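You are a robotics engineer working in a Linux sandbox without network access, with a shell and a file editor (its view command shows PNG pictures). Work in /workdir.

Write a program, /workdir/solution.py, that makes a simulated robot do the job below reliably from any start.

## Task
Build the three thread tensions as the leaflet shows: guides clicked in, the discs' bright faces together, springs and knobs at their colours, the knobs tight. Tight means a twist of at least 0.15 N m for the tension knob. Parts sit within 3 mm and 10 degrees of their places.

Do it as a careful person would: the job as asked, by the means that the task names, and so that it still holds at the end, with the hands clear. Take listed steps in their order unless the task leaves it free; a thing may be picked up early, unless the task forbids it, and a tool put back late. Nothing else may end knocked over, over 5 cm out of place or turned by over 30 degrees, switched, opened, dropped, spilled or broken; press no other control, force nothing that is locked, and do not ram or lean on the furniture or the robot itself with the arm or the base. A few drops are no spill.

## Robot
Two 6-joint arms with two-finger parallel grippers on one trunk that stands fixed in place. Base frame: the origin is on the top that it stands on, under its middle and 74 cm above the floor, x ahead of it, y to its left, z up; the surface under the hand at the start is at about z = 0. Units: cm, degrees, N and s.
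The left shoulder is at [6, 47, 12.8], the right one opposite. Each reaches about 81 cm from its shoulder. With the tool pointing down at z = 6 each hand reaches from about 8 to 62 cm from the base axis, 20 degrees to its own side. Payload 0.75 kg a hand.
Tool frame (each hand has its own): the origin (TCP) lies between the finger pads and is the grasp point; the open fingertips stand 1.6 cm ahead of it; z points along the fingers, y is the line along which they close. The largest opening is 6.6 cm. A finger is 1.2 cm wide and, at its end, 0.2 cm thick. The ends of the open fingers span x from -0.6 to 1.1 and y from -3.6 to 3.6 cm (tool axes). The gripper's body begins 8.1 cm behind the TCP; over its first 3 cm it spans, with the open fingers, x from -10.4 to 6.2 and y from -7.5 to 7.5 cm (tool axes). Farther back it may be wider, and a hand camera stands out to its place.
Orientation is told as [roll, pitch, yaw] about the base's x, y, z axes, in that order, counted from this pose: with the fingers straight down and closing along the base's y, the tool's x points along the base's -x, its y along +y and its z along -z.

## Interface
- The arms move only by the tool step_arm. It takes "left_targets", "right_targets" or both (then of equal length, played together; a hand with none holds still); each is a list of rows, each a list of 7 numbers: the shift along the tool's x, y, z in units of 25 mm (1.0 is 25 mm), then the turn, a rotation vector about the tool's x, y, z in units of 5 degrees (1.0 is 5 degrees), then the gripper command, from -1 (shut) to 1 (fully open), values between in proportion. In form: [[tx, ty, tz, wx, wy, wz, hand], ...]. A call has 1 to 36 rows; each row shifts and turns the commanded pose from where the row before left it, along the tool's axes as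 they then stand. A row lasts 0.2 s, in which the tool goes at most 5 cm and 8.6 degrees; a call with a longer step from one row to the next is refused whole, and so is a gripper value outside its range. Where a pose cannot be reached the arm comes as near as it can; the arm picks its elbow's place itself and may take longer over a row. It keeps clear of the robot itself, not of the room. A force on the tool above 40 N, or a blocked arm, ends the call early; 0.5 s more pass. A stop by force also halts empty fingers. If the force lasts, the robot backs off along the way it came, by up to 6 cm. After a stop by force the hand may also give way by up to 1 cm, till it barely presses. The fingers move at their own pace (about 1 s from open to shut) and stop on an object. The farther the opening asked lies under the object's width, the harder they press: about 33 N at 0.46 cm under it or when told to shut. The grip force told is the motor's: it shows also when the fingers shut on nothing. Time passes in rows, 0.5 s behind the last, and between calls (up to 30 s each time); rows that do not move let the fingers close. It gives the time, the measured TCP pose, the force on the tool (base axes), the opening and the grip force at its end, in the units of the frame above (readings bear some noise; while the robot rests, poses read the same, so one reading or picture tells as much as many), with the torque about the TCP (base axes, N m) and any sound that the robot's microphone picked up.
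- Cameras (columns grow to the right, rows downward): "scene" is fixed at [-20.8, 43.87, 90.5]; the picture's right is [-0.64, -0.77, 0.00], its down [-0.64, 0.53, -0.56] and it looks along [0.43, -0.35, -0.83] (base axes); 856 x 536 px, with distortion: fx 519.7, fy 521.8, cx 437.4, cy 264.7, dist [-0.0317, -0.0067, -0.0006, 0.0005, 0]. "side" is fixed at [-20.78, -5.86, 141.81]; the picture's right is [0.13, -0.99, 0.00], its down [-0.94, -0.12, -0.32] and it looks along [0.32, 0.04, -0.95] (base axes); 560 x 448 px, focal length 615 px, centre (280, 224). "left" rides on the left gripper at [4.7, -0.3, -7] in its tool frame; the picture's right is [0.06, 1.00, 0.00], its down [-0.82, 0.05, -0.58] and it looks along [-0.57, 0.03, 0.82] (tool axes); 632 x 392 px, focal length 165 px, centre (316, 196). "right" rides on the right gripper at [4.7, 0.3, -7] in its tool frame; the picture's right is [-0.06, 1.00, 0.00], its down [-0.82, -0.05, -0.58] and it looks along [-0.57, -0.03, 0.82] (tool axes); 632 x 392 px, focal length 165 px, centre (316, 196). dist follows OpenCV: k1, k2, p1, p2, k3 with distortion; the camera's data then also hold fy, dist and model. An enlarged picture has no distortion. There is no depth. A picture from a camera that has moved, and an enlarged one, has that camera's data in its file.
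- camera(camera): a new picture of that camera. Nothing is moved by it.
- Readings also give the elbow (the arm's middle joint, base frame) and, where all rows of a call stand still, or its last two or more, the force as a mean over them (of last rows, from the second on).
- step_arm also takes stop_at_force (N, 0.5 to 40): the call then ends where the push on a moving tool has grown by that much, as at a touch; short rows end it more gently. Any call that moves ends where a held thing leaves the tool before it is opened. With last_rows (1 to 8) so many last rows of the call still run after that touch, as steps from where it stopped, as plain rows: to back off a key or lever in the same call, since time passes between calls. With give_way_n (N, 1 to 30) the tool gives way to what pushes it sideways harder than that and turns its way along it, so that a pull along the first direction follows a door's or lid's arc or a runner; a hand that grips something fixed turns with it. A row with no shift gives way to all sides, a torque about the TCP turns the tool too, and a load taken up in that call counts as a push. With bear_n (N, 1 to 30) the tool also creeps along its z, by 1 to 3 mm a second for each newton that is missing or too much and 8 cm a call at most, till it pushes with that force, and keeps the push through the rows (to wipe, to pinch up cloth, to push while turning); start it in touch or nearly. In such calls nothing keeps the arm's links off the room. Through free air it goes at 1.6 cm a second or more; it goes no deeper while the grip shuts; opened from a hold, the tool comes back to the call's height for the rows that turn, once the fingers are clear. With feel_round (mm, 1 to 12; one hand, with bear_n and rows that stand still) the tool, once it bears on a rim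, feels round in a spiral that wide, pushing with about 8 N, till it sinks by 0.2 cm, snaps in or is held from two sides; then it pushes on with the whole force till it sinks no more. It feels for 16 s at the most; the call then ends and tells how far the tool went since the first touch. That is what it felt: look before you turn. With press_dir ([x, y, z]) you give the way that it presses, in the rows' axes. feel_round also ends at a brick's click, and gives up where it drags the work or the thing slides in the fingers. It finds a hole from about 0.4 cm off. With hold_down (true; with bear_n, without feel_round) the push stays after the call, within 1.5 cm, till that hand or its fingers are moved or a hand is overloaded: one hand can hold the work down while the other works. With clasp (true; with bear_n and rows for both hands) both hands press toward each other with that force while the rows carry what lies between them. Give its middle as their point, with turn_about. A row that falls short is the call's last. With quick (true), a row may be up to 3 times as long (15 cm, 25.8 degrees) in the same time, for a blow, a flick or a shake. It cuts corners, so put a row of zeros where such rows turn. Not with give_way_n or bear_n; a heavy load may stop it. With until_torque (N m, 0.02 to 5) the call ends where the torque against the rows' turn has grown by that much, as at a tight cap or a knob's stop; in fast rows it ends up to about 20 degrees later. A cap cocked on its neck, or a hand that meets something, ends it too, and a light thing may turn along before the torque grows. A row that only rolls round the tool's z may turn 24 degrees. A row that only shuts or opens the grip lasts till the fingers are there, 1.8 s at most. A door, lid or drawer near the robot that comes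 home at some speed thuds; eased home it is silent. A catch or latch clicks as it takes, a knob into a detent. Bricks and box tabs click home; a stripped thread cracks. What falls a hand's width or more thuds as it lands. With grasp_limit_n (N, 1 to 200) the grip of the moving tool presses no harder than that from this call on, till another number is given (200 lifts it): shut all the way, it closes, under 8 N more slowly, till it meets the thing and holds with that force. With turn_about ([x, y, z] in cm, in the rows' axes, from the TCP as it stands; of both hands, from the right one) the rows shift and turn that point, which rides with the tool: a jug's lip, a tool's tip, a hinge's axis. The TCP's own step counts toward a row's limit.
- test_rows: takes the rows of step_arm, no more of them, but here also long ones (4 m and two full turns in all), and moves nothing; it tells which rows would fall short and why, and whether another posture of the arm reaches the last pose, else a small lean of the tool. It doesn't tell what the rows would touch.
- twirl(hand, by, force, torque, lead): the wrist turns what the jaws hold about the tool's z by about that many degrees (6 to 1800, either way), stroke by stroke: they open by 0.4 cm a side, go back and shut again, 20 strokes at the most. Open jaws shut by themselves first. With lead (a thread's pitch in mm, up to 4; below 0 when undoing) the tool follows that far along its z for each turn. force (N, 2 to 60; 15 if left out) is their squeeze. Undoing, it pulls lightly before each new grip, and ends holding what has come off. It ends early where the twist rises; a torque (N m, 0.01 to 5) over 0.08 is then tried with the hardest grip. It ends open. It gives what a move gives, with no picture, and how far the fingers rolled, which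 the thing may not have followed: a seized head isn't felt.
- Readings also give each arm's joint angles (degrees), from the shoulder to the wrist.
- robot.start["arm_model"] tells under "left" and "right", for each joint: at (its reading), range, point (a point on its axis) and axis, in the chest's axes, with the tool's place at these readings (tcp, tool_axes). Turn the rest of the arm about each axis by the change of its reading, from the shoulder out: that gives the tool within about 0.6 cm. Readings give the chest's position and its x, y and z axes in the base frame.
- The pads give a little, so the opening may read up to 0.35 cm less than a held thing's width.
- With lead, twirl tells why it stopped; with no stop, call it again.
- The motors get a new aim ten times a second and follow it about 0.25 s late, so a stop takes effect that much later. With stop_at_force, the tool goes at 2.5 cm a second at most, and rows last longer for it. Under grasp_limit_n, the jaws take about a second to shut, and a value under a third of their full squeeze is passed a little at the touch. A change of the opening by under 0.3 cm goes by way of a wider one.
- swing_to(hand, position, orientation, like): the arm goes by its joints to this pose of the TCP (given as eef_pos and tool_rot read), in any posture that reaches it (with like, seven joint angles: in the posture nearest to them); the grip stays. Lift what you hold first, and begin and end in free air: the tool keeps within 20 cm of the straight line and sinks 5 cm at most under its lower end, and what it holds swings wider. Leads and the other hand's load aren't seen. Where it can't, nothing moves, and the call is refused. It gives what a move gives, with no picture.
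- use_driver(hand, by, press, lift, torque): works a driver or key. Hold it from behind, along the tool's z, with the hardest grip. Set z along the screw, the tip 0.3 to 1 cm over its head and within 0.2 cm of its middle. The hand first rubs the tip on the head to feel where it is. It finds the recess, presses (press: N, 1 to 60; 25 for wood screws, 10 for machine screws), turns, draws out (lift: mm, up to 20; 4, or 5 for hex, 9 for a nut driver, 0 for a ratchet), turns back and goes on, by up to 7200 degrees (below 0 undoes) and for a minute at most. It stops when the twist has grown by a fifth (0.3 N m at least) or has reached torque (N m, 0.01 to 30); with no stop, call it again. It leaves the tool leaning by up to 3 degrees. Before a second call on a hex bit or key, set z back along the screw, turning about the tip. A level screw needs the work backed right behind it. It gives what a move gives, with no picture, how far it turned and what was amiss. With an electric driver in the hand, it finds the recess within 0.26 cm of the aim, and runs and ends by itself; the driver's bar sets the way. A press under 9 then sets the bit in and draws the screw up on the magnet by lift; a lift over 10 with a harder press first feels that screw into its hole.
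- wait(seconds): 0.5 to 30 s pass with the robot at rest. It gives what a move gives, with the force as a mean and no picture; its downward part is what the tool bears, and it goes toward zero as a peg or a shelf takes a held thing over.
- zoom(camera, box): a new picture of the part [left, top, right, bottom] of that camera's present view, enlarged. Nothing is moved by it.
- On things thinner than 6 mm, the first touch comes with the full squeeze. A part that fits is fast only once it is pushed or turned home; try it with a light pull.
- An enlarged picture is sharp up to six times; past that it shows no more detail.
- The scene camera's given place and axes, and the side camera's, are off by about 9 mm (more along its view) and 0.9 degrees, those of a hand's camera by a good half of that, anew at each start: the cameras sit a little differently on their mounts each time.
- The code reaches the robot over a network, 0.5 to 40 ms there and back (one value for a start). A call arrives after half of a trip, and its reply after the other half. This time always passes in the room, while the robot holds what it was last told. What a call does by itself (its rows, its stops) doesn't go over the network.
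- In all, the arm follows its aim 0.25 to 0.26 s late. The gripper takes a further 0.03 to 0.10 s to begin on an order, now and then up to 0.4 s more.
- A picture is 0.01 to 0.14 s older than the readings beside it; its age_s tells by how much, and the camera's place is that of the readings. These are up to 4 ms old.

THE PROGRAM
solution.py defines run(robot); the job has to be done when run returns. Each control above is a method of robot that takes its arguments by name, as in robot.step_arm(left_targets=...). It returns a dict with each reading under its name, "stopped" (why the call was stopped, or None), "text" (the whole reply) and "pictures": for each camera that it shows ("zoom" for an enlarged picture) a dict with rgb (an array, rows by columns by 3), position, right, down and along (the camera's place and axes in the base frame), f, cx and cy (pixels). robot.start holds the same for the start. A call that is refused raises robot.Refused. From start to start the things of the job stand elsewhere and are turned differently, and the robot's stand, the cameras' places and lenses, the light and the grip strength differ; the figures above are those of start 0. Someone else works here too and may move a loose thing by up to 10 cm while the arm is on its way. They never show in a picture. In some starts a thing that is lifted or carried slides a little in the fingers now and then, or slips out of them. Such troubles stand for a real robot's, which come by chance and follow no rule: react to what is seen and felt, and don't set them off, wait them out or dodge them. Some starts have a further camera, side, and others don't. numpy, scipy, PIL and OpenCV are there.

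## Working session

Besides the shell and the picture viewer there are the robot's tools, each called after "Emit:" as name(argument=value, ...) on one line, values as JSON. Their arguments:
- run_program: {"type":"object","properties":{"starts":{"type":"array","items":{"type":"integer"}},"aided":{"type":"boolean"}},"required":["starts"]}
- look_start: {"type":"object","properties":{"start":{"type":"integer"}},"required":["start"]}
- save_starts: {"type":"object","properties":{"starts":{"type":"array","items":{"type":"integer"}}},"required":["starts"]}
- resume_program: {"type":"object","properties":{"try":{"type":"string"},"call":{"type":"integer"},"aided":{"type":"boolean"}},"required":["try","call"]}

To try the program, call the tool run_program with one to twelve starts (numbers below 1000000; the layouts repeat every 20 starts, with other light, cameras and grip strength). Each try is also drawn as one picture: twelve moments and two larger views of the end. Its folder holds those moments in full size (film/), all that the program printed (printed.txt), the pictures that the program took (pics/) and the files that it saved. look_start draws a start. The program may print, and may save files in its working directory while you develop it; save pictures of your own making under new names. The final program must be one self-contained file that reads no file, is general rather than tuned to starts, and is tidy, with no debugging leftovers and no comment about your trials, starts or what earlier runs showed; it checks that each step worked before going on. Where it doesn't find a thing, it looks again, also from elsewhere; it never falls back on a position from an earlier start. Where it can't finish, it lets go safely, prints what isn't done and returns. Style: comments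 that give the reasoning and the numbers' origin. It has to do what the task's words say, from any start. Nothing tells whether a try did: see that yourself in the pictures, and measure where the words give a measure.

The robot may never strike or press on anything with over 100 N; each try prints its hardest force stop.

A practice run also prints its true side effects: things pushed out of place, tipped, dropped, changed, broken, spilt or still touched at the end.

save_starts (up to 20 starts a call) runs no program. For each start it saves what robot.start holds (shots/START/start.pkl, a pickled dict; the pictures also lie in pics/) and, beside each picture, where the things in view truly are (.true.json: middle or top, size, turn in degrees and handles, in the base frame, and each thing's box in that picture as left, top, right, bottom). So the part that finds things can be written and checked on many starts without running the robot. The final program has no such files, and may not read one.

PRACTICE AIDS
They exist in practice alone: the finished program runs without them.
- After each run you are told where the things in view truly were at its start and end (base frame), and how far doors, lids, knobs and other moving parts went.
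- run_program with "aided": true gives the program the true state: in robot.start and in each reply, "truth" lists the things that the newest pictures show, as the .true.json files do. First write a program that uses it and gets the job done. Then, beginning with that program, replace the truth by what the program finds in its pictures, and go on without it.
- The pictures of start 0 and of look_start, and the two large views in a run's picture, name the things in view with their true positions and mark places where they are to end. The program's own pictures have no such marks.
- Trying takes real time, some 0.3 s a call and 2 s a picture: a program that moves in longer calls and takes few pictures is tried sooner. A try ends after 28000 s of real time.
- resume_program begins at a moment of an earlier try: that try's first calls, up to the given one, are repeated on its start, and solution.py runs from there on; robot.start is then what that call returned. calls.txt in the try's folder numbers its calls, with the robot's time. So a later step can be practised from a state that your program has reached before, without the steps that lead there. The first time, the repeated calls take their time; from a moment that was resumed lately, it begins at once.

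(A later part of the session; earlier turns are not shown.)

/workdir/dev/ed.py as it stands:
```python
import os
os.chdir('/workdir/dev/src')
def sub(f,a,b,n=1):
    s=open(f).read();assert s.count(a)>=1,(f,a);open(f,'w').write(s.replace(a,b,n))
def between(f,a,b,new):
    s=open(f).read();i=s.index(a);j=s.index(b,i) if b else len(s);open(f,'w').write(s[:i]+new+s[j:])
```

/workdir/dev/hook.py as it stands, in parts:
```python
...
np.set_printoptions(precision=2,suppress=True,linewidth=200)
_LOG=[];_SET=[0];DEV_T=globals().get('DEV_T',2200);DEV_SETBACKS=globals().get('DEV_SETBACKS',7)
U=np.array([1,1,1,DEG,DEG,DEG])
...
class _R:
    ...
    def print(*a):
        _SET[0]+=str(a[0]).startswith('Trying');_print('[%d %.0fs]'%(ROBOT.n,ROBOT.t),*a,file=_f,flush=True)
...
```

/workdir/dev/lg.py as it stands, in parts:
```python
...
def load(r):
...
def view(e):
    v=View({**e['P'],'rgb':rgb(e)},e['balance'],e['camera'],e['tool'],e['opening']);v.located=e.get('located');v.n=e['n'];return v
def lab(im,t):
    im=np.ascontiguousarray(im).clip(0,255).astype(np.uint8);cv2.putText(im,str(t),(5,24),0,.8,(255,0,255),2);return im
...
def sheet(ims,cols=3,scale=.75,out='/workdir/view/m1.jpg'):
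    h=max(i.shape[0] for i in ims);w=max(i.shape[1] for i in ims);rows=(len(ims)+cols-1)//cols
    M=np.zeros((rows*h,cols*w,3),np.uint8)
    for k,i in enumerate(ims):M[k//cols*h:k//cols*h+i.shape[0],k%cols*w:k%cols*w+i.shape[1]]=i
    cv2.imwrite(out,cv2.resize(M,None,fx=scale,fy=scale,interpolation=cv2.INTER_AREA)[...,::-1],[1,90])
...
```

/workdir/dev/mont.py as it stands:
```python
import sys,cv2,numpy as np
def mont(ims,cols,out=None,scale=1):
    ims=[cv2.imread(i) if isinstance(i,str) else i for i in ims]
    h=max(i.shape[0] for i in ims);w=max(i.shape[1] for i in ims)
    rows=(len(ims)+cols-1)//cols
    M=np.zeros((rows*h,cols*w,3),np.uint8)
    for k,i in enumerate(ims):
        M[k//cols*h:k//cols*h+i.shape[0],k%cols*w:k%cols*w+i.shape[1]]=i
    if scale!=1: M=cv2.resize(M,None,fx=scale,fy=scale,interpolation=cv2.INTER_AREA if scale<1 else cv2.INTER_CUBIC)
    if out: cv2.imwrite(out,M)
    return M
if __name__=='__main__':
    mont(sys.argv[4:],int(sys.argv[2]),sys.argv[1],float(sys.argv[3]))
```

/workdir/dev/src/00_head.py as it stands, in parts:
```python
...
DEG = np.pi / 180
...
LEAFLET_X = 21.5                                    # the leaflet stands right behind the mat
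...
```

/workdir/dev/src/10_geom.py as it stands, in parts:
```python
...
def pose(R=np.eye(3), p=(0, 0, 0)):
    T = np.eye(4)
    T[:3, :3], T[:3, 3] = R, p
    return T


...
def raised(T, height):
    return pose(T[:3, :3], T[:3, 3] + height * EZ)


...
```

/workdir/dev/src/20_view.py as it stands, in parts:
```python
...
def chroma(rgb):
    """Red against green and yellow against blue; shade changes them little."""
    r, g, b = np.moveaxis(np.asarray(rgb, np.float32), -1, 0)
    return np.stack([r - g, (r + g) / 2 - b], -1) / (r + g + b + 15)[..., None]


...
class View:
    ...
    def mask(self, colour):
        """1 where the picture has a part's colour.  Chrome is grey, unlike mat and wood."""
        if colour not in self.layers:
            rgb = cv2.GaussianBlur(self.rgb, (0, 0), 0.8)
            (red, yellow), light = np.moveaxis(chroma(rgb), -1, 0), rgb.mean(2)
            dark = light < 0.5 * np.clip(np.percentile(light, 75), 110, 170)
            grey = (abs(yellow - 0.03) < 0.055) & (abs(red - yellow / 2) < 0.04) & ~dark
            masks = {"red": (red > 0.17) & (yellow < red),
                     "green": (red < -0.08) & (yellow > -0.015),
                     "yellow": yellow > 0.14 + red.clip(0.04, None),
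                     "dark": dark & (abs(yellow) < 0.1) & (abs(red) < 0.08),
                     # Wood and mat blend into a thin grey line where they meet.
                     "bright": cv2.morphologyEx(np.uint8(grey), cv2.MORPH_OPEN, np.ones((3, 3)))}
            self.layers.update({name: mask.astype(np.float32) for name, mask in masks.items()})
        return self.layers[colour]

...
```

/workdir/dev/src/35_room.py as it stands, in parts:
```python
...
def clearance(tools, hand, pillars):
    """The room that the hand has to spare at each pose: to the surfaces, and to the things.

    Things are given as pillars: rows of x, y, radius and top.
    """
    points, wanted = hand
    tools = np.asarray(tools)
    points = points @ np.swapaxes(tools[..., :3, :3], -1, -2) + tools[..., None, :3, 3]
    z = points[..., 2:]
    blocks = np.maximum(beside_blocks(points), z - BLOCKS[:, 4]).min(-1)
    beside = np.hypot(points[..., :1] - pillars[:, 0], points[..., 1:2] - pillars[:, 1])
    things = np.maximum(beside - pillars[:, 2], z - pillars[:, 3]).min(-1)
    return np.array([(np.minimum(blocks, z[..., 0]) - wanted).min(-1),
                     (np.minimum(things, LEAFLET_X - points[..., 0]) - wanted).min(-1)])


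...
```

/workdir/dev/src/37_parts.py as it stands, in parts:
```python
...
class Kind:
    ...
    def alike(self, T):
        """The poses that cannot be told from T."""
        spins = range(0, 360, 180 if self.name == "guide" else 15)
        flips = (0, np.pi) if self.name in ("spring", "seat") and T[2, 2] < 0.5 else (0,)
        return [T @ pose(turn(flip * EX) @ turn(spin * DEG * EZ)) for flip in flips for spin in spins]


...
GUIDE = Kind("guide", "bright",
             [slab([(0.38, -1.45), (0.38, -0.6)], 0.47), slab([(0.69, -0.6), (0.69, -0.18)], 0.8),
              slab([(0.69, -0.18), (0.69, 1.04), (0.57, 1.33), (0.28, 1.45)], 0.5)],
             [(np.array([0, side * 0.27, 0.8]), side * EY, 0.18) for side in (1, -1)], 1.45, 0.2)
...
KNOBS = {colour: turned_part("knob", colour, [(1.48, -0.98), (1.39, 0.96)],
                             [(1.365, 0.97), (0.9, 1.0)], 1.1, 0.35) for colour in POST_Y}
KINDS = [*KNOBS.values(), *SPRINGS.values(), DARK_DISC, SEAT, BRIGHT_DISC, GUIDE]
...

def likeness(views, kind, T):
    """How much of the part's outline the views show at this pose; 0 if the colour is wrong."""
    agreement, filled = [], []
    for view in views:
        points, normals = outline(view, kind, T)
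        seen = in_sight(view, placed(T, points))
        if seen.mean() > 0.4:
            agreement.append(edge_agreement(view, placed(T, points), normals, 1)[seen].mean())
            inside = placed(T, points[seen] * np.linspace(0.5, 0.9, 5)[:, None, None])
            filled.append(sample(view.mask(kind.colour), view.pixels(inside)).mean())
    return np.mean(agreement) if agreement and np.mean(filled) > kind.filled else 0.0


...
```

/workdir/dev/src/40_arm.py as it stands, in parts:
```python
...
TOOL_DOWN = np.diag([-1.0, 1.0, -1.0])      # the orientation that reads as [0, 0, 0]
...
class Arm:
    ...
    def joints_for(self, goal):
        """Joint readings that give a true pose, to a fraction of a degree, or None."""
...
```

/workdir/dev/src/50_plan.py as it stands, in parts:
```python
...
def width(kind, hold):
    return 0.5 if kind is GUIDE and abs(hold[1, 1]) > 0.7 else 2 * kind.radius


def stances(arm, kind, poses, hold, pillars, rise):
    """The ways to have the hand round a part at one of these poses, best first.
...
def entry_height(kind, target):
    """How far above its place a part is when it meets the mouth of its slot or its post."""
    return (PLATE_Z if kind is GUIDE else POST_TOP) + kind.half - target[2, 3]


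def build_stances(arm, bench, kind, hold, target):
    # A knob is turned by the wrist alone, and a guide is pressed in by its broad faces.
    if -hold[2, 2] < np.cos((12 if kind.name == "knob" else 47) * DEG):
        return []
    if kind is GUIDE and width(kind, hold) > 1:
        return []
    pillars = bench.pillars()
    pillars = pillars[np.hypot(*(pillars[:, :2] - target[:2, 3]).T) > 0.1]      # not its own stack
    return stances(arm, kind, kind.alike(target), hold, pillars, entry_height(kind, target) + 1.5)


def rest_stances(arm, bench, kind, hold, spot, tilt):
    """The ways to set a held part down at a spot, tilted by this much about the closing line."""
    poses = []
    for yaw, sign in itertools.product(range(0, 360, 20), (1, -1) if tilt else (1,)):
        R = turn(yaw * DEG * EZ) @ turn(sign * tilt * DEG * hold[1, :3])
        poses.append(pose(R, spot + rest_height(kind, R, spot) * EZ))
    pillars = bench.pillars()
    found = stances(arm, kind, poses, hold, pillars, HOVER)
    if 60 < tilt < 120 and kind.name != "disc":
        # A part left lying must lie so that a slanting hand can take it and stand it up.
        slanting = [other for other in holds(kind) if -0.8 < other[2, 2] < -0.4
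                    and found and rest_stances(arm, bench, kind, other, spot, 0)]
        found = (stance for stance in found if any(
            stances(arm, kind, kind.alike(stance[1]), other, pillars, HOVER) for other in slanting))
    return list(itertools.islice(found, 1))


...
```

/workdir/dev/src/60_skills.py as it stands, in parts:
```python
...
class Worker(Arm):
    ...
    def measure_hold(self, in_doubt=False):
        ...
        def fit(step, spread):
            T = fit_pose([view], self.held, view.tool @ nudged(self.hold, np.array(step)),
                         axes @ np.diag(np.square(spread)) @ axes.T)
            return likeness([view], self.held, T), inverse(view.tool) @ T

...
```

View /workdir/view/m1.jpg

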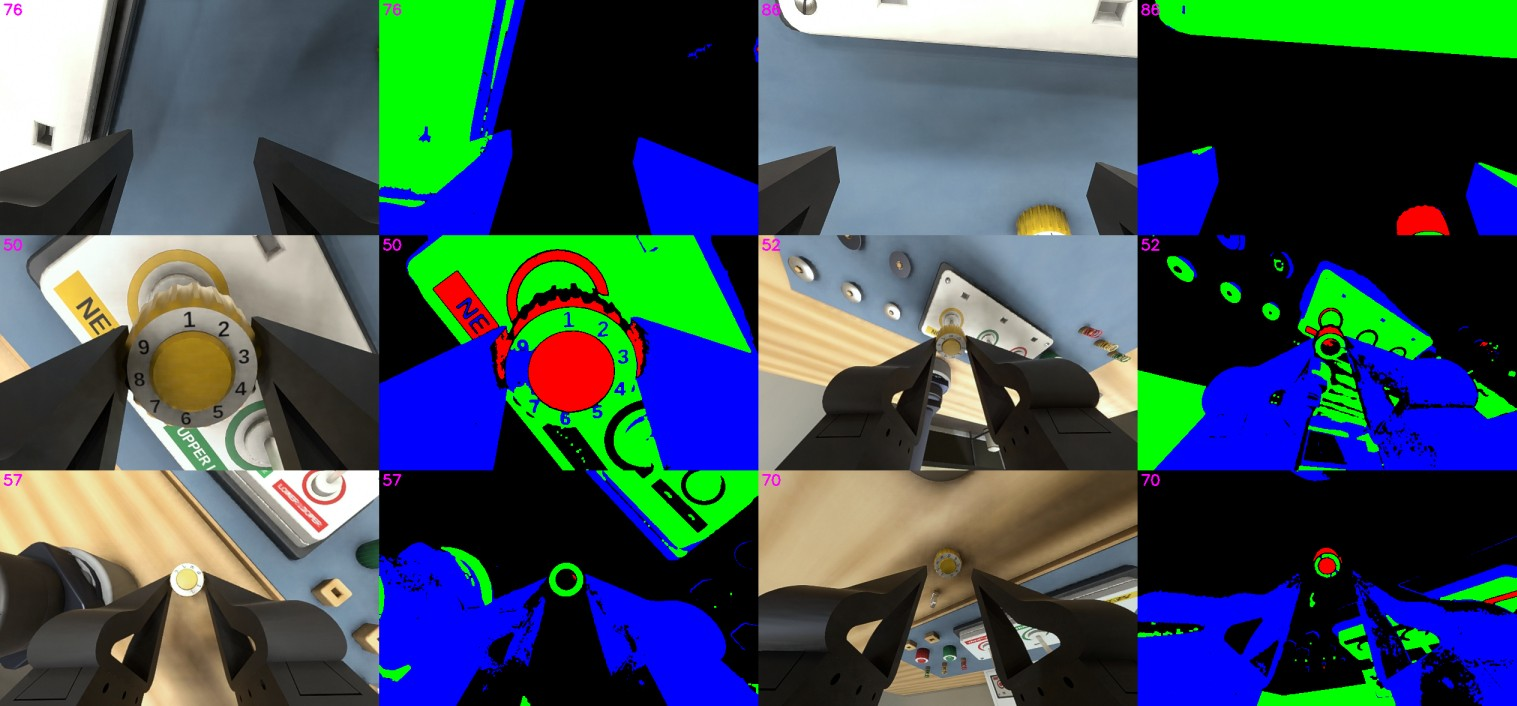

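```bash
cd /workdir/dev; python3 - <<'E'
from lg import *
import json
from scipy.optimize import brentq
c=json.load(open('/workdir/start0/pics/000_scene.json'))
R=np.array([[-0.64,-0.77,0],[-0.64,0.53,-0.56],[0.43,-0.35,-0.83]]).T;o=np.array([-20.8,43.87,90.5])
def at(p,z):
    d=R@np.array([(p[0]-437.4)/519.7,(p[1]-264.7)/521.8,1]);return o+d*(z-o[2])/d[2]
a,b=at((293,259),0),at((450,168),0);w=np.linalg.norm(a-b)
z=brentq(lambda z:np.linalg.norm(at((220,122),z)-at((407,37),z))-w,0,60);print(a,b,at((220,122),z),at((407,37),z))
ims=[]
for r in ['010_start%d'%s for s in(21,23,25,29,31,32,33,38)]+['012_start%d'%s for s in(1,3,9,15,12,11)]+['011_start18','011_start1']:
    L=load(r);H=np.zeros((200,200))
    for e in [e for e in L.values() if e['name']=='zoom' and 'camera' in e][2:16]:
        v=view(e);im=cv2.GaussianBlur(v.rgb,(0,0),.8);ch=chroma(im)[im.max(2)>70]
        H+=np.histogram2d(ch[:,1],ch[:,0],200,[[-.05,.45],[-.1,.3]])[0]
    im=cv2.applyColorMap((np.log1p(H)*24).clip(0,255).astype(np.uint8),cv2.COLORMAP_INFERNO)[...,::-1].copy()
    P=lambda r,y:(int((r+.1)*500),int((y+.05)*400))
    cv2.polylines(im,[np.array([P(-.05,.18),P(.04,.18),P(.2,.34)])],0,(0,255,0));cv2.polylines(im,[np.array([P(-.05,.13),P(.035,.13),P(.15,.36)])],0,(0,255,255))
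    ims.append(lab(im,r[9:]))
sheet(ims,6,1.1)
E
```

```text
[46.74 28.29  0.  ] [ 45.63 -14.31   0.  ] [62.4  27.39 25.98] [ 61.47 -15.21  25.98]
```

View /workdir/view/m1.jpg

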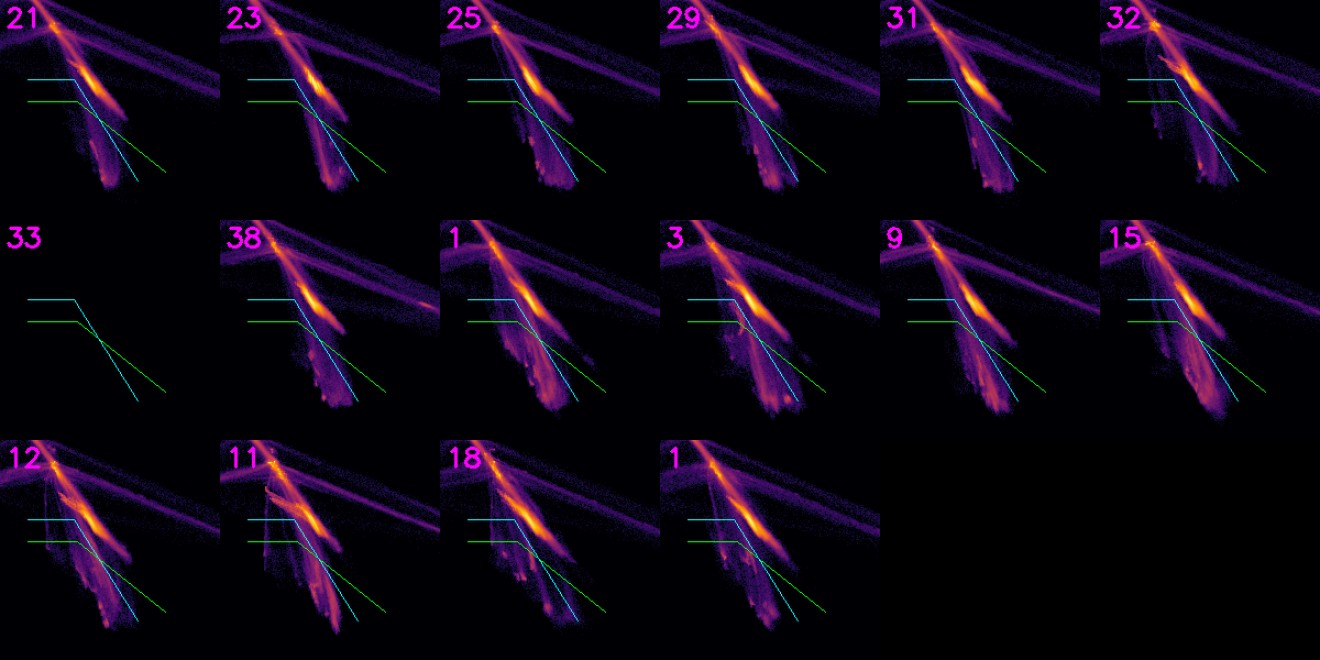

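```bash
cd /workdir/dev; python3 - <<'E'
from ed import *
sub('20_view.py','yellow > 0.14 + red.clip(0.04, None),','yellow > np.interp(red, (0.025, 0.07, 0.2), (0.135, 0.21, 0.34)),')
sub('37_parts.py','(0.9, 1.0)], 1.1, 0.35)','(0.9, 1.0)], 1.1, 0.27)')
sub('37_parts.py','def likeness(views, kind, T):','def likeness(views, kind, T, any_colour=False):')
sub('37_parts.py','if agreement and np.mean(filled) > kind.filled else','if agreement and (any_colour or np.mean(filled) > kind.filled) else')
sub('60_skills.py','return likeness([view], self.held, T), inverse','return likeness([view], self.held, T, any_colour=True), inverse')
sub('35_room.py','''    return np.array([(np.minimum(blocks''','''    leaflet = LEAFLET_X + 0.3 * points[..., 2] - points[..., 0]     # it leans back more than that
    return np.array([(np.minimum(blocks''')
sub('35_room.py','np.minimum(things, LEAFLET_X - points[..., 0])','np.minimum(things, leaflet)')
between('50_plan.py','def build_stances','def rest_stances','''def build_stances(arm, bench, kind, hold, target):
    """The ways to build in a part that is held so."""
    # A guide is pressed in by its broad faces, and a knob is turned by an upright wrist.
    if (-hold[2, 2] < np.cos((12 if kind.name == "knob" else 47) * DEG)
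            or (kind is GUIDE and width(kind, hold) > 1)):
        return []
    rise, pillars = entry_height(kind, target) + 1.5, bench.pillars()
    if kind.name == "knob" and arm.joints_for(raised(target @ pose(TOOL_DOWN), rise + 2)) is None:
        return []
    pillars = pillars[np.hypot(*(pillars[:, :2] - target[:2, 3]).T) > 0.1]      # not its own stack
    return stances(arm, kind, kind.alike(target), hold, pillars, rise)


''')
sub('../hook.py',"'DEV_SETBACKS',7","'DEV_SETBACKS',10")
E
cd ..; bash dev/build.sh
```

```text
(no output)
```

Emit:
run_program(starts=[11,33,40,42,44,45,46,49,56,58,59,63], aided=true)

```text
start 11: the program ran to its end; ended at 1404 s after 624 calls; force stops 0; side effects: none; picture: runs/013_start11/film.png
truly, at the start (base frame, cm): tension disc middle [11.5, 21.5, 2.3], turned -90.0 degrees; tension disc middle [18.0, 21.5, 2.3], turned -90.0 degrees; spring seat middle [24.5, 21.5, 2.5], turned -90.0 degrees; tension spring middle [24.5, -16.3, 2.9], turned -90.0 degrees; tension disc middle [11.5, 27.3, 2.3], turned -90.0 degrees; tension disc middle [18.0, 27.3, 2.3], turned -90.0 degrees; spring seat middle [24.5, 27.3, 2.5], turned -90.0 degrees; tension spring middle [24.5, -22.1, 2.9], turned -90.0 degrees; tension disc middle [11.5, 33.1, 2.3], turned -90.0 degrees; tension disc middle [18.0, 33.1, 2.3], turned -90.0 degrees; spring seat middle [24.5, 33.1, 2.5], turned -90.0 degrees; tension spring middle [24.5, -10.5, 2.9], turned -90.0 degrees; tension knob middle [19.3, -25.1, 2.4], turned 82.0 degrees; thread guide middle [3.7, -12.2, 1.5], turned -1.0 degrees; tension knob middle [17.5, -10.5, 2.4], turned -90.0 degrees; thread guide middle [3.7, -13.7, 0.4], turned 120.0 degrees
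truly, at the end (base frame, cm): tension disc middle [15.2, 12.5, 4.4], turned -28.0 degrees; tension disc middle [15.2, 12.5, 4.7], turned -101.0 degrees; spring seat middle [15.2, 12.5, 5.3], turned -117.0 degrees; tension spring middle [15.2, 12.4, 6.4], turned -61.0 degrees; tension disc middle [15.2, 5.5, 4.4], turned -75.0 degrees; tension disc middle [15.2, 5.5, 4.7], turned -120.0 degrees; spring seat middle [15.2, 5.5, 5.3], turned -141.0 degrees; tension spring middle [15.1, 5.5, 6.4], turned -69.0 degrees; tension disc middle [15.2, -1.5, 4.4], turned -57.0 degrees; tension disc middle [15.2, -1.5, 4.7], turned -118.0 degrees; spring seat middle [15.2, -1.5, 5.3], turned -135.0 degrees; tension spring middle [15.1, -1.5, 6.4], turned -77.0 degrees; tension knob middle [15.2, 12.5, 8.3], turned 144.0 degrees; thread guide middle [19.0, 12.5, 4.6], turned -90.0 degrees; tension knob middle [15.2, 5.5, 8.3], turned 18.0 degrees; thread guide middle [19.0, -1.5, 4.5], turned -90.0 degrees

start 33: the program ran to its end; ended at 1365 s after 644 calls; force stops 0; side effects: none; picture: runs/013_start33/film.png
truly, at the start (base frame, cm): tension disc middle [11.5, 21.5, 2.3], turned -90.0 degrees; tension disc middle [18.0, 21.5, 2.3], turned -90.0 degrees; spring seat middle [24.5, 21.5, 2.5], turned -90.0 degrees; tension spring middle [24.5, -16.3, 2.9], turned -90.0 degrees; tension disc middle [11.5, 27.3, 2.3], turned -90.0 degrees; tension disc middle [18.0, 27.3, 2.3], turned -90.0 degrees; spring seat middle [24.5, 27.3, 2.5], turned -90.0 degrees; tension spring middle [24.5, -22.1, 2.9], turned -90.0 degrees; tension disc middle [11.5, 33.1, 2.3], turned -90.0 degrees; tension disc middle [18.0, 33.1, 2.3], turned -90.0 degrees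; spring seat middle [24.5, 33.1, 2.5], turned -90.0 degrees; tension spring middle [24.5, -10.5, 2.9], turned -90.0 degrees; tension knob middle [17.5, -22.1, 2.4], turned -90.0 degrees; thread guide middle [1.1, -10.3, 1.5], turned 142.0 degrees; tension knob middle [17.2, -9.7, 2.4], turned 83.0 degrees; thread guide middle [6.3, -14.1, 1.5], turned 66.0 degrees
truly, at the end (base frame, cm): tension disc middle [15.2, 12.5, 4.4], turned -45.0 degrees; tension disc middle [15.2, 12.5, 4.7], turned -100.0 degrees; spring seat middle [15.2, 12.5, 5.3], turned -119.0 degrees; tension spring middle [15.1, 12.4, 6.4], turned -76.0 degrees; tension disc middle [15.2, 5.5, 4.4], turned -74.0 degrees; tension disc middle [15.2, 5.5, 4.7], turned -111.0 degrees; spring seat middle [15.2, 5.5, 5.3], turned -117.0 degrees; tension spring middle [15.1, 5.4, 6.4], turned -89.0 degrees; tension disc middle [15.2, -1.6, 4.4], turned -57.0 degrees; tension disc middle [15.2, -1.5, 4.7], turned -131.0 degrees; spring seat middle [15.2, -1.6, 5.3], turned -145.0 degrees; tension spring middle [15.2, -1.5, 6.4], turned -86.0 degrees; tension knob middle [15.2, 12.5, 8.3], turned -9.0 degrees; thread guide middle [19.0, 12.5, 4.5], turned 90.0 degrees; tension knob middle [15.2, 5.5, 8.3], turned -170.0 degrees; thread guide middle [19.0, 5.5, 4.5], turned 89.0 degrees

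start 40: the program ran to its end; ended at 1566 s after 686 calls; force stops 0; side effects: none; picture: runs/013_start40/film.png
truly, at the start (base frame, cm): tension disc middle [16.5, 26.5, 2.3], turned -90.0 degrees; tension disc middle [23.0, 26.5, 2.3], turned -90.0 degrees; spring seat middle [29.5, 26.5, 2.5], turned -90.0 degrees; tension spring middle [29.5, -11.3, 2.9], turned -90.0 degrees; tension disc middle [16.5, 32.3, 2.3], turned -90.0 degrees; tension disc middle [23.0, 32.3, 2.3], turned -90.0 degrees; spring seat middle [29.5, 32.3, 2.5], turned -90.0 degrees; tension spring middle [29.5, -17.1, 2.9], turned -90.0 degrees; tension disc middle [16.5, 38.1, 2.3], turned -90.0 degrees; tension disc middle [23.0, 38.1, 2.3], turned -90.0 degrees; spring seat middle [29.5, 38.1, 2.5], turned -90.0 degrees; tension spring middle [29.5, -5.5, 2.9], turned -90.0 degrees; tension knob middle [21.9, -19.0, 2.4], turned -153.0 degrees; thread guide middle [7.3, -9.4, 1.5], turned -102.0 degrees; tension knob middle [22.5, -5.5, 2.4], turned -90.0 degrees; thread guide middle [19.1, -14.6, 2.8], turned -72.0 degrees
truly, at the end (base frame, cm): tension disc middle [20.2, 17.5, 4.4], turned -59.0 degrees; tension disc middle [20.2, 17.5, 4.7], turned -158.0 degrees; spring seat middle [20.2, 17.5, 5.3], turned -115.0 degrees; tension spring middle [20.3, 17.6, 6.4], turned -91.0 degrees; tension disc middle [20.2, 10.5, 4.4], turned -90.0 degrees; tension disc middle [20.2, 10.5, 4.7], turned -117.0 degrees; spring seat middle [20.2, 10.5, 5.3], turned -130.0 degrees; tension spring middle [20.1, 10.4, 6.4], turned -63.0 degrees; tension disc middle [20.2, 3.5, 4.4], turned 166.0 degrees; tension disc middle [20.2, 3.5, 4.7], turned -137.0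 degrees; spring seat middle [20.2, 3.5, 5.3], turned -142.0 degrees; tension spring middle [20.2, 3.4, 6.4], turned -75.0 degrees; tension knob middle [20.2, 17.5, 8.3], turned -6.0 degrees; thread guide middle [24.0, 17.5, 4.5], turned -90.0 degrees; tension knob middle [20.2, 10.5, 8.3], turned 14.0 degrees; thread guide middle [24.0, 10.5, 4.5], turned -90.0 degrees

start 42: the program ran to its end; ended at 1347 s after 654 calls; force stops 0; side effects: none; picture: runs/013_start42/film.png
truly, at the start (base frame, cm): tension disc middle [26.5, 11.5, 2.3], turned -90.0 degrees; tension disc middle [33.0, 11.5, 2.3], turned -90.0 degrees; spring seat middle [39.5, 11.5, 2.5], turned -90.0 degrees; tension spring middle [39.5, -26.3, 2.9], turned -90.0 degrees; tension disc middle [26.5, 17.3, 2.3], turned -90.0 degrees; tension disc middle [33.0, 17.3, 2.3], turned -90.0 degrees; spring seat middle [39.5, 17.3, 2.5], turned -90.0 degrees; tension spring middle [39.5, -32.1, 2.9], turned -90.0 degrees; tension disc middle [26.5, 23.1, 2.3], turned -90.0 degrees; tension disc middle [33.0, 23.1, 2.3], turned -90.0 degrees; spring seat middle [39.5, 23.1, 2.5], turned -90.0 degrees; tension spring middle [39.5, -20.5, 2.9], turned -90.0 degrees; tension knob middle [30.6, -39.1, 1.1], turned -24.0 degrees; thread guide middle [26.0, -20.5, 2.9], turned -90.0 degrees; tension knob middle [32.5, -20.5, 2.4], turned -90.0 degrees; thread guide middle [22.5, -28.4, 2.8], turned 175.0 degrees
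truly, at the end (base frame, cm): tension disc middle [30.2, 2.5, 4.4], turned -60.0 degrees; tension disc middle [30.2, 2.6, 4.7], turned -72.0 degrees; spring seat middle [30.2, 2.6, 5.3], turned -72.0 degrees; tension spring middle [30.3, 2.6, 6.4], turned -61.0 degrees; tension disc middle [30.2, -4.5, 4.4], turned -102.0 degrees; tension disc middle [30.2, -4.4, 4.7], turned -119.0 degrees; spring seat middle [30.2, -4.4, 5.3], turned -120.0 degrees; tension spring middle [30.2, -4.3, 6.4], turned -51.0 degrees; tension disc middle [30.2, -11.4, 4.4], turned -118.0 degrees; tension disc middle [30.2, -11.4, 4.7], turned -118.0 degrees; spring seat middle [30.2, -11.5, 5.3], turned -135.0 degrees; tension spring middle [30.3, -11.5, 6.4], turned -80.0 degrees; tension knob middle [30.2, 2.6, 8.3], turned 144.0 degrees; thread guide middle [34.0, -11.4, 4.5], turned -90.0 degrees; tension knob middle [30.2, -4.4, 8.3], turned 29.0 degrees; thread guide middle [34.0, 2.6, 4.5], turned 89.0 degrees

start 44: the program ran to its end; ended at 934 s after 474 calls; force stops 0; side effects: none; picture: runs/013_start44/film.png
truly, at the start (base frame, cm): tension disc middle [26.5, 6.5, 2.3], turned -90.0 degrees; tension disc middle [33.0, 6.5, 2.3], turned -90.0 degrees; spring seat middle [39.5, 6.5, 2.5], turned -90.0 degrees; tension spring middle [39.5, -31.3, 2.9], turned -90.0 degrees; tension disc middle [26.5, 12.3, 2.3], turned -90.0 degrees; tension disc middle [33.0, 12.3, 2.3], turned -90.0 degrees; spring seat middle [39.5, 12.3, 2.5], turned -90.0 degrees; tension spring middle [39.5, -37.1, 2.9], turned -90.0 degrees; tension disc middle [26.5, 18.1, 2.3], turned -90.0 degrees; tension disc middle [33.0, 18.1, 2.3], turned -90.0 degrees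; spring seat middle [39.5, 18.1, 2.5], turned -90.0 degrees; tension spring middle [39.5, -25.5, 2.9], turned -90.0 degrees; tension knob middle [28.6, -42.9, 1.1], turned -138.0 degrees; thread guide middle [22.2, -19.6, 2.8], turned -162.0 degrees; tension knob middle [29.6, -25.3, 2.4], turned 63.0 degrees; thread guide middle [16.6, -29.2, 1.5], turned 3.0 degrees
truly, at the end (base frame, cm): tension disc middle [30.2, -2.5, 4.5], turned -60.0 degrees; tension disc middle [30.2, -2.5, 4.8], turned -68.0 degrees; spring seat middle [12.2, 0.4, 0.4], turned -60.0 degrees; tension spring middle [39.5, -31.3, 2.9], turned -90.0 degrees; tension disc middle [30.2, -9.5, 4.5], turned -167.0 degrees; tension disc middle [30.2, -9.5, 4.8], turned -100.0 degrees; spring seat middle [30.1, -2.5, 5.3], turned -79.0 degrees; tension spring middle [39.5, -37.1, 2.9], turned -90.0 degrees; tension disc middle [30.2, -16.5, 4.5], turned -133.0 degrees; tension disc middle [30.2, -16.5, 4.8], turned -133.0 degrees; spring seat middle [39.5, 18.1, 2.5], turned -90.0 degrees; tension spring middle [39.5, -25.5, 2.9], turned -90.0 degrees; tension knob middle [28.6, -42.9, 1.1], turned -138.0 degrees; thread guide middle [34.0, -2.5, 4.5], turned 90.0 degrees; tension knob middle [29.6, -25.3, 2.4], turned 63.0 degrees; thread guide middle [34.0, -9.5, 4.5], turned 90.0 degrees

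start 45: the program ran to its end; ended at 598 s after 206 calls; force stops 0; side effects: none; picture: runs/013_start45/film.png
truly, at the start (base frame, cm): tension disc middle [16.5, 6.5, 2.3], turned -90.0 degrees; tension disc middle [23.0, 6.5, 2.3], turned -90.0 degrees; spring seat middle [29.5, 6.5, 2.5], turned -90.0 degrees; tension spring middle [29.5, -31.3, 2.9], turned -90.0 degrees; tension disc middle [16.5, 12.3, 2.3], turned -90.0 degrees; tension disc middle [23.0, 12.3, 2.3], turned -90.0 degrees; spring seat middle [29.5, 12.3, 2.5], turned -90.0 degrees; tension spring middle [29.5, -37.1, 2.9], turned -90.0 degrees; tension disc middle [16.5, 18.1, 2.3], turned -90.0 degrees; tension disc middle [23.0, 18.1, 2.3], turned -90.0 degrees; spring seat middle [29.5, 18.1, 2.5], turned -90.0 degrees; tension spring middle [29.5, -25.5, 2.9], turned -90.0 degrees; tension knob middle [23.9, -44.0, 1.1], turned 162.0 degrees; thread guide middle [7.3, -26.1, 1.5], turned -107.0 degrees; tension knob middle [22.5, -25.5, 2.4], turned -90.0 degrees; thread guide middle [12.2, -30.1, 2.8], turned -164.0 degrees
truly, at the end (base frame, cm): tension disc middle [16.5, 6.5, 2.3], turned -90.0 degrees; tension disc middle [23.0, 6.5, 2.3], turned -90.0 degrees; spring seat middle [29.5, 6.5, 2.5], turned -90.0 degrees; tension spring middle [29.5, -31.3, 2.9], turned -90.0 degrees; tension disc middle [16.5, 12.3, 2.3], turned -90.0 degrees; tension disc middle [23.0, 12.3, 2.3], turned -90.0 degrees; spring seat middle [29.5, 12.3, 2.5], turned -90.0 degrees; tension spring middle [29.5, -37.1, 2.9], turned -90.0 degrees; tension disc middle [16.5, 18.1, 2.3], turned -90.0 degrees; tension disc middle [23.0, 18.1, 2.3], turned -90.0 degrees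; spring seat middle [29.5, 18.1, 2.5], turned -90.0 degrees; tension spring middle [29.5, -25.5, 2.9], turned -90.0 degrees; tension knob middle [23.9, -44.0, 1.1], turned 162.0 degrees; thread guide middle [24.0, -2.5, 4.5], turned -90.0 degrees; tension knob middle [22.5, -25.5, 2.4], turned -90.0 degrees; thread guide middle [24.0, -9.5, 4.5], turned -90.0 degrees

start 46: the program ran to its end; ended at 1358 s after 624 calls; force stops 0; side effects: none; picture: runs/013_start46/film.png
truly, at the start (base frame, cm): tension disc middle [16.5, 16.5, 2.3], turned -90.0 degrees; tension disc middle [23.0, 16.5, 2.3], turned -90.0 degrees; spring seat middle [29.5, 16.5, 2.5], turned -90.0 degrees; tension spring middle [29.5, -21.3, 2.9], turned -90.0 degrees; tension disc middle [16.5, 22.3, 2.3], turned -90.0 degrees; tension disc middle [23.0, 22.3, 2.3], turned -90.0 degrees; spring seat middle [29.5, 22.3, 2.5], turned -90.0 degrees; tension spring middle [29.5, -27.1, 2.9], turned -90.0 degrees; tension disc middle [16.5, 28.1, 2.3], turned -90.0 degrees; tension disc middle [23.0, 28.1, 2.3], turned -90.0 degrees; spring seat middle [29.5, 28.1, 2.5], turned -90.0 degrees; tension spring middle [29.5, -15.5, 2.9], turned -90.0 degrees; tension knob middle [27.6, -35.5, 1.1], turned -114.0 degrees; thread guide middle [16.0, -15.5, 2.9], turned -90.0 degrees; tension knob middle [22.5, -15.5, 2.4], turned -90.0 degrees; thread guide middle [18.8, -17.3, 2.8], turned 153.0 degrees
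truly, at the end (base frame, cm): tension disc middle [20.1, 7.5, 4.4], turned -44.0 degrees; tension disc middle [20.1, 7.5, 4.7], turned -91.0 degrees; spring seat middle [20.1, 7.5, 5.3], turned -80.0 degrees; tension spring middle [20.1, 7.4, 6.4], turned -61.0 degrees; tension disc middle [20.1, 0.5, 4.4], turned -73.0 degrees; tension disc middle [20.1, 0.5, 4.7], turned -84.0 degrees; spring seat middle [20.1, 0.5, 5.3], turned -107.0 degrees; tension spring middle [20.0, 0.4, 6.4], turned -67.0 degrees; tension disc middle [20.1, -6.5, 4.4], turned -110.0 degrees; tension disc middle [20.1, -6.5, 4.7], turned -124.0 degrees; spring seat middle [20.1, -6.5, 5.3], turned -131.0 degrees; tension spring middle [20.1, -6.4, 6.4], turned -91.0 degrees; tension knob middle [20.1, 7.5, 8.3], turned 101.0 degrees; thread guide middle [23.9, -6.5, 4.5], turned -90.0 degrees; tension knob middle [20.1, 0.5, 8.3], turned 16.0 degrees; thread guide middle [23.9, 7.5, 4.5], turned 89.0 degrees

start 49: the program ran to its end; ended at 1477 s after 701 calls; force stops 0; side effects: none; picture: runs/013_start49/film.png
truly, at the start (base frame, cm): tension disc middle [11.5, 16.5, 2.3], turned -90.0 degrees; tension disc middle [18.0, 16.5, 2.3], turned -90.0 degrees; spring seat middle [24.5, 16.5, 2.5], turned -90.0 degrees; tension spring middle [24.5, -21.3, 2.9], turned -90.0 degrees; tension disc middle [11.5, 22.3, 2.3], turned -90.0 degrees; tension disc middle [18.0, 22.3, 2.3], turned -90.0 degrees; spring seat middle [24.5, 22.3, 2.5], turned -90.0 degrees; tension spring middle [24.5, -27.1, 2.9], turned -90.0 degrees; tension disc middle [11.5, 28.1, 2.3], turned -90.0 degrees; tension disc middle [18.0, 28.1, 2.3], turned -90.0 degrees; spring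 seat middle [24.5, 28.1, 2.5], turned -90.0 degrees; tension spring middle [24.5, -15.5, 2.9], turned -90.0 degrees; tension knob middle [15.0, -31.9, 1.7], turned 155.0 degrees; thread guide middle [2.7, -12.3, 1.5], turned -89.0 degrees; tension knob middle [16.8, -16.6, 2.4], turned 6.0 degrees; thread guide middle [8.3, -23.5, 2.8], turned 107.0 degrees
truly, at the end (base frame, cm): tension disc middle [15.2, 7.5, 4.4], turned -48.0 degrees; tension disc middle [15.2, 7.5, 4.7], turned -108.0 degrees; spring seat middle [15.2, 7.5, 5.3], turned -121.0 degrees; tension spring middle [15.1, 7.6, 6.4], turned -62.0 degrees; tension disc middle [15.2, 0.5, 4.4], turned -75.0 degrees; tension disc middle [15.2, 0.5, 4.7], turned -111.0 degrees; spring seat middle [15.2, 0.5, 5.3], turned -122.0 degrees; tension spring middle [15.2, 0.5, 6.4], turned -60.0 degrees; tension disc middle [15.2, -6.5, 4.4], turned -75.0 degrees; tension disc middle [15.2, -6.5, 4.7], turned -138.0 degrees; spring seat middle [15.2, -6.5, 5.3], turned -160.0 degrees; tension spring middle [15.1, -6.5, 6.4], turned -74.0 degrees; tension knob middle [15.2, 7.5, 8.3], turned -5.0 degrees; thread guide middle [19.0, 7.5, 4.5], turned -90.0 degrees; tension knob middle [15.2, 0.5, 8.3], turned 40.0 degrees; thread guide middle [19.0, 0.5, 4.5], turned 89.0 degrees

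start 56: the program ran to its end; ended at 1434 s after 638 calls; force stops 0; side effects: none; picture: runs/013_start56/film.png
truly, at the start (base frame, cm): tension disc middle [26.5, 21.5, 2.3], turned -90.0 degrees; tension disc middle [33.0, 21.5, 2.3], turned -90.0 degrees; spring seat middle [39.5, 21.5, 2.5], turned -90.0 degrees; tension spring middle [39.5, -16.3, 2.9], turned -90.0 degrees; tension disc middle [26.5, 27.3, 2.3], turned -90.0 degrees; tension disc middle [33.0, 27.3, 2.3], turned -90.0 degrees; spring seat middle [39.5, 27.3, 2.5], turned -90.0 degrees; tension spring middle [39.5, -22.1, 2.9], turned -90.0 degrees; tension disc middle [26.5, 33.1, 2.3], turned -90.0 degrees; tension disc middle [33.0, 33.1, 2.3], turned -90.0 degrees; spring seat middle [39.5, 33.1, 2.5], turned -90.0 degrees; tension spring middle [39.5, -10.5, 2.9], turned -90.0 degrees; tension knob middle [32.5, -31.9, 1.1], turned -99.0 degrees; thread guide middle [22.6, -11.9, 2.8], turned -135.0 degrees; tension knob middle [32.5, -10.5, 2.4], turned -90.0 degrees; thread guide middle [19.7, -19.9, 1.5], turned 165.0 degrees
truly, at the end (base frame, cm): tension disc middle [30.2, 12.4, 4.4], turned -75.0 degrees; tension disc middle [30.2, 12.4, 4.7], turned -107.0 degrees; spring seat middle [30.2, 12.5, 5.3], turned -123.0 degrees; tension disc middle [30.2, 5.4, 4.4], turned -90.0 degrees; tension disc middle [30.2, 5.5, 4.7], turned -114.0 degrees; spring seat middle [30.2, 5.5, 5.3], turned -120.0 degrees; tension spring middle [30.3, 5.5, 6.4], turned -59.0 degrees; tension disc middle [30.2, -1.5, 4.4], turned -119.0 degrees; tension disc middle [30.2, -1.5, 4.7], turned -124.0 degrees; spring seat middle [30.2, -1.5, 5.3], turned -131.0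 degrees; tension spring middle [30.3, -1.4, 6.4], turned -99.0 degrees; tension knob middle [30.2, 12.5, 8.3], turned -39.0 degrees; thread guide middle [34.0, 12.5, 4.5], turned -90.0 degrees; tension knob middle [30.2, 5.5, 8.3], turned -112.0 degrees; thread guide middle [34.0, 5.5, 4.6], turned 90.0 degrees; tension knob middle [30.2, -1.5, 8.3], turned 34.0 degrees

start 58: the program ran to its end; ended at 1412 s after 690 calls; force stops 0; side effects: none; picture: runs/013_start58/film.png
truly, at the start (base frame, cm): tension disc middle [21.5, 11.5, 2.3], turned -90.0 degrees; tension disc middle [28.0, 11.5, 2.3], turned -90.0 degrees; spring seat middle [34.5, 11.5, 2.5], turned -90.0 degrees; tension spring middle [34.5, -26.3, 2.9], turned -90.0 degrees; tension disc middle [21.5, 17.3, 2.3], turned -90.0 degrees; tension disc middle [28.0, 17.3, 2.3], turned -90.0 degrees; spring seat middle [34.5, 17.3, 2.5], turned -90.0 degrees; tension spring middle [34.5, -32.1, 2.9], turned -90.0 degrees; tension disc middle [21.5, 23.1, 2.3], turned -90.0 degrees; tension disc middle [28.0, 23.1, 2.3], turned -90.0 degrees; spring seat middle [34.5, 23.1, 2.5], turned -90.0 degrees; tension spring middle [34.5, -20.5, 2.9], turned -90.0 degrees; tension knob middle [25.5, -40.5, 1.1], turned -120.0 degrees; thread guide middle [14.1, -20.4, 0.4], turned -116.0 degrees; tension knob middle [29.9, -21.1, 2.4], turned 150.0 degrees; thread guide middle [15.5, -28.0, 1.5], turned 124.0 degrees
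truly, at the end (base frame, cm): tension disc middle [25.1, 2.5, 4.4], turned -59.0 degrees; tension disc middle [25.1, 2.5, 4.7], turned -65.0 degrees; spring seat middle [25.1, 2.6, 5.3], turned -77.0 degrees; tension spring middle [25.2, 2.6, 6.4], turned -57.0 degrees; tension disc middle [25.2, -4.4, 4.4], turned -101.0 degrees; tension disc middle [25.2, -4.4, 4.7], turned -94.0 degrees; spring seat middle [25.2, -4.4, 5.3], turned -124.0 degrees; tension spring middle [25.1, -4.6, 6.4], turned -50.0 degrees; tension disc middle [25.2, -11.5, 4.4], turned -105.0 degrees; tension disc middle [25.2, -11.4, 4.7], turned -157.0 degrees; spring seat middle [25.2, -11.4, 5.3], turned -119.0 degrees; tension spring middle [25.2, -11.5, 6.4], turned -69.0 degrees; tension knob middle [25.1, 2.5, 8.3], turned 42.0 degrees; thread guide middle [29.0, -11.4, 4.5], turned -90.0 degrees; tension knob middle [25.2, -4.4, 8.3], turned -86.0 degrees; thread guide middle [28.9, 2.6, 4.5], turned 90.0 degrees

start 59: the program ran to its end; ended at 1533 s after 730 calls; force stops 0; side effects: none; picture: runs/013_start59/film.png
truly, at the start (base frame, cm): tension disc middle [11.5, 21.5, 2.3], turned -90.0 degrees; tension disc middle [18.0, 21.5, 2.3], turned -90.0 degrees; spring seat middle [24.5, 21.5, 2.5], turned -90.0 degrees; tension spring middle [24.5, -16.3, 2.9], turned -90.0 degrees; tension disc middle [11.5, 27.3, 2.3], turned -90.0 degrees; tension disc middle [18.0, 27.3, 2.3], turned -90.0 degrees; spring seat middle [24.5, 27.3, 2.5], turned -90.0 degrees; tension spring middle [24.5, -22.1, 2.9], turned -90.0 degrees; tension disc middle [11.5, 33.1, 2.3], turned -90.0 degrees; tension disc middle [18.0, 33.1, 2.3], turned -90.0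 degrees; spring seat middle [24.5, 33.1, 2.5], turned -90.0 degrees; tension spring middle [24.5, -10.5, 2.9], turned -90.0 degrees; tension knob middle [13.1, -28.3, 1.1], turned -25.0 degrees; thread guide middle [2.7, -12.5, 1.5], turned -12.0 degrees; tension knob middle [19.5, -10.7, 2.4], turned 127.0 degrees; thread guide middle [8.7, -17.7, 2.8], turned -121.0 degrees
truly, at the end (base frame, cm): tension disc middle [15.2, 12.5, 4.4], turned -42.0 degrees; tension disc middle [15.2, 12.5, 4.7], turned -78.0 degrees; spring seat middle [15.2, 12.5, 5.3], turned -85.0 degrees; tension spring middle [15.2, 12.6, 6.4], turned -84.0 degrees; tension disc middle [15.2, 5.5, 4.4], turned -75.0 degrees; tension disc middle [15.2, 5.6, 4.7], turned -85.0 degrees; spring seat middle [15.2, 5.5, 5.3], turned -112.0 degrees; tension spring middle [15.2, 5.4, 6.4], turned -68.0 degrees; tension disc middle [15.2, -1.4, 4.4], turned -59.0 degrees; tension disc middle [15.2, -1.5, 4.7], turned -128.0 degrees; spring seat middle [15.2, -1.5, 5.3], turned -128.0 degrees; tension spring middle [15.1, -1.5, 6.4], turned -71.0 degrees; tension knob middle [15.2, 12.5, 8.3], turned 16.0 degrees; thread guide middle [19.0, 12.5, 4.5], turned -90.0 degrees; tension knob middle [15.2, 5.5, 8.3], turned -108.0 degrees; thread guide middle [19.0, 5.5, 4.5], turned -90.0 degrees

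start 63: the program ran to its end; ended at 1385 s after 635 calls; force stops 0; side effects: none; picture: runs/013_start63/film.png
truly, at the start (base frame, cm): tension disc middle [21.5, 16.5, 2.3], turned -90.0 degrees; tension disc middle [28.0, 16.5, 2.3], turned -90.0 degrees; spring seat middle [34.5, 16.5, 2.5], turned -90.0 degrees; tension spring middle [34.5, -21.3, 2.9], turned -90.0 degrees; tension disc middle [21.5, 22.3, 2.3], turned -90.0 degrees; tension disc middle [28.0, 22.3, 2.3], turned -90.0 degrees; spring seat middle [34.5, 22.3, 2.5], turned -90.0 degrees; tension spring middle [34.5, -27.1, 2.9], turned -90.0 degrees; tension disc middle [21.5, 28.1, 2.3], turned -90.0 degrees; tension disc middle [28.0, 28.1, 2.3], turned -90.0 degrees; spring seat middle [34.5, 28.1, 2.5], turned -90.0 degrees; tension spring middle [34.5, -15.5, 2.9], turned -90.0 degrees; tension knob middle [24.9, -32.7, 1.5], turned -5.0 degrees; thread guide middle [13.4, -9.6, 1.5], turned -53.0 degrees; tension knob middle [27.5, -15.5, 2.4], turned -90.0 degrees; thread guide middle [17.3, -24.1, 2.8], turned 58.0 degrees
truly, at the end (base frame, cm): tension disc middle [25.1, 7.5, 4.4], turned -60.0 degrees; tension disc middle [25.2, 7.5, 4.7], turned -85.0 degrees; spring seat middle [25.2, 7.5, 5.3], turned -77.0 degrees; tension spring middle [25.1, 7.5, 6.4], turned -61.0 degrees; tension disc middle [25.2, 0.5, 4.4], turned -93.0 degrees; tension disc middle [25.2, 0.5, 4.7], turned -112.0 degrees; spring seat middle [25.2, 0.5, 5.3], turned -108.0 degrees; tension spring middle [25.2, 0.6, 6.4], turned -60.0 degrees; tension disc middle [25.2, -6.5, 4.4], turned -118.0 degrees; tension disc middle [25.2, -6.5, 4.7], turned -126.0 degrees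; spring seat middle [25.2, -6.5, 5.3], turned -127.0 degrees; tension spring middle [25.1, -6.5, 6.4], turned -63.0 degrees; tension knob middle [25.2, 7.5, 8.3], turned -71.0 degrees; thread guide middle [29.0, 7.5, 4.5], turned -90.0 degrees; tension knob middle [25.2, 0.5, 8.3], turned 24.0 degrees; thread guide middle [29.0, 0.5, 4.5], turned -90.0 degrees
```

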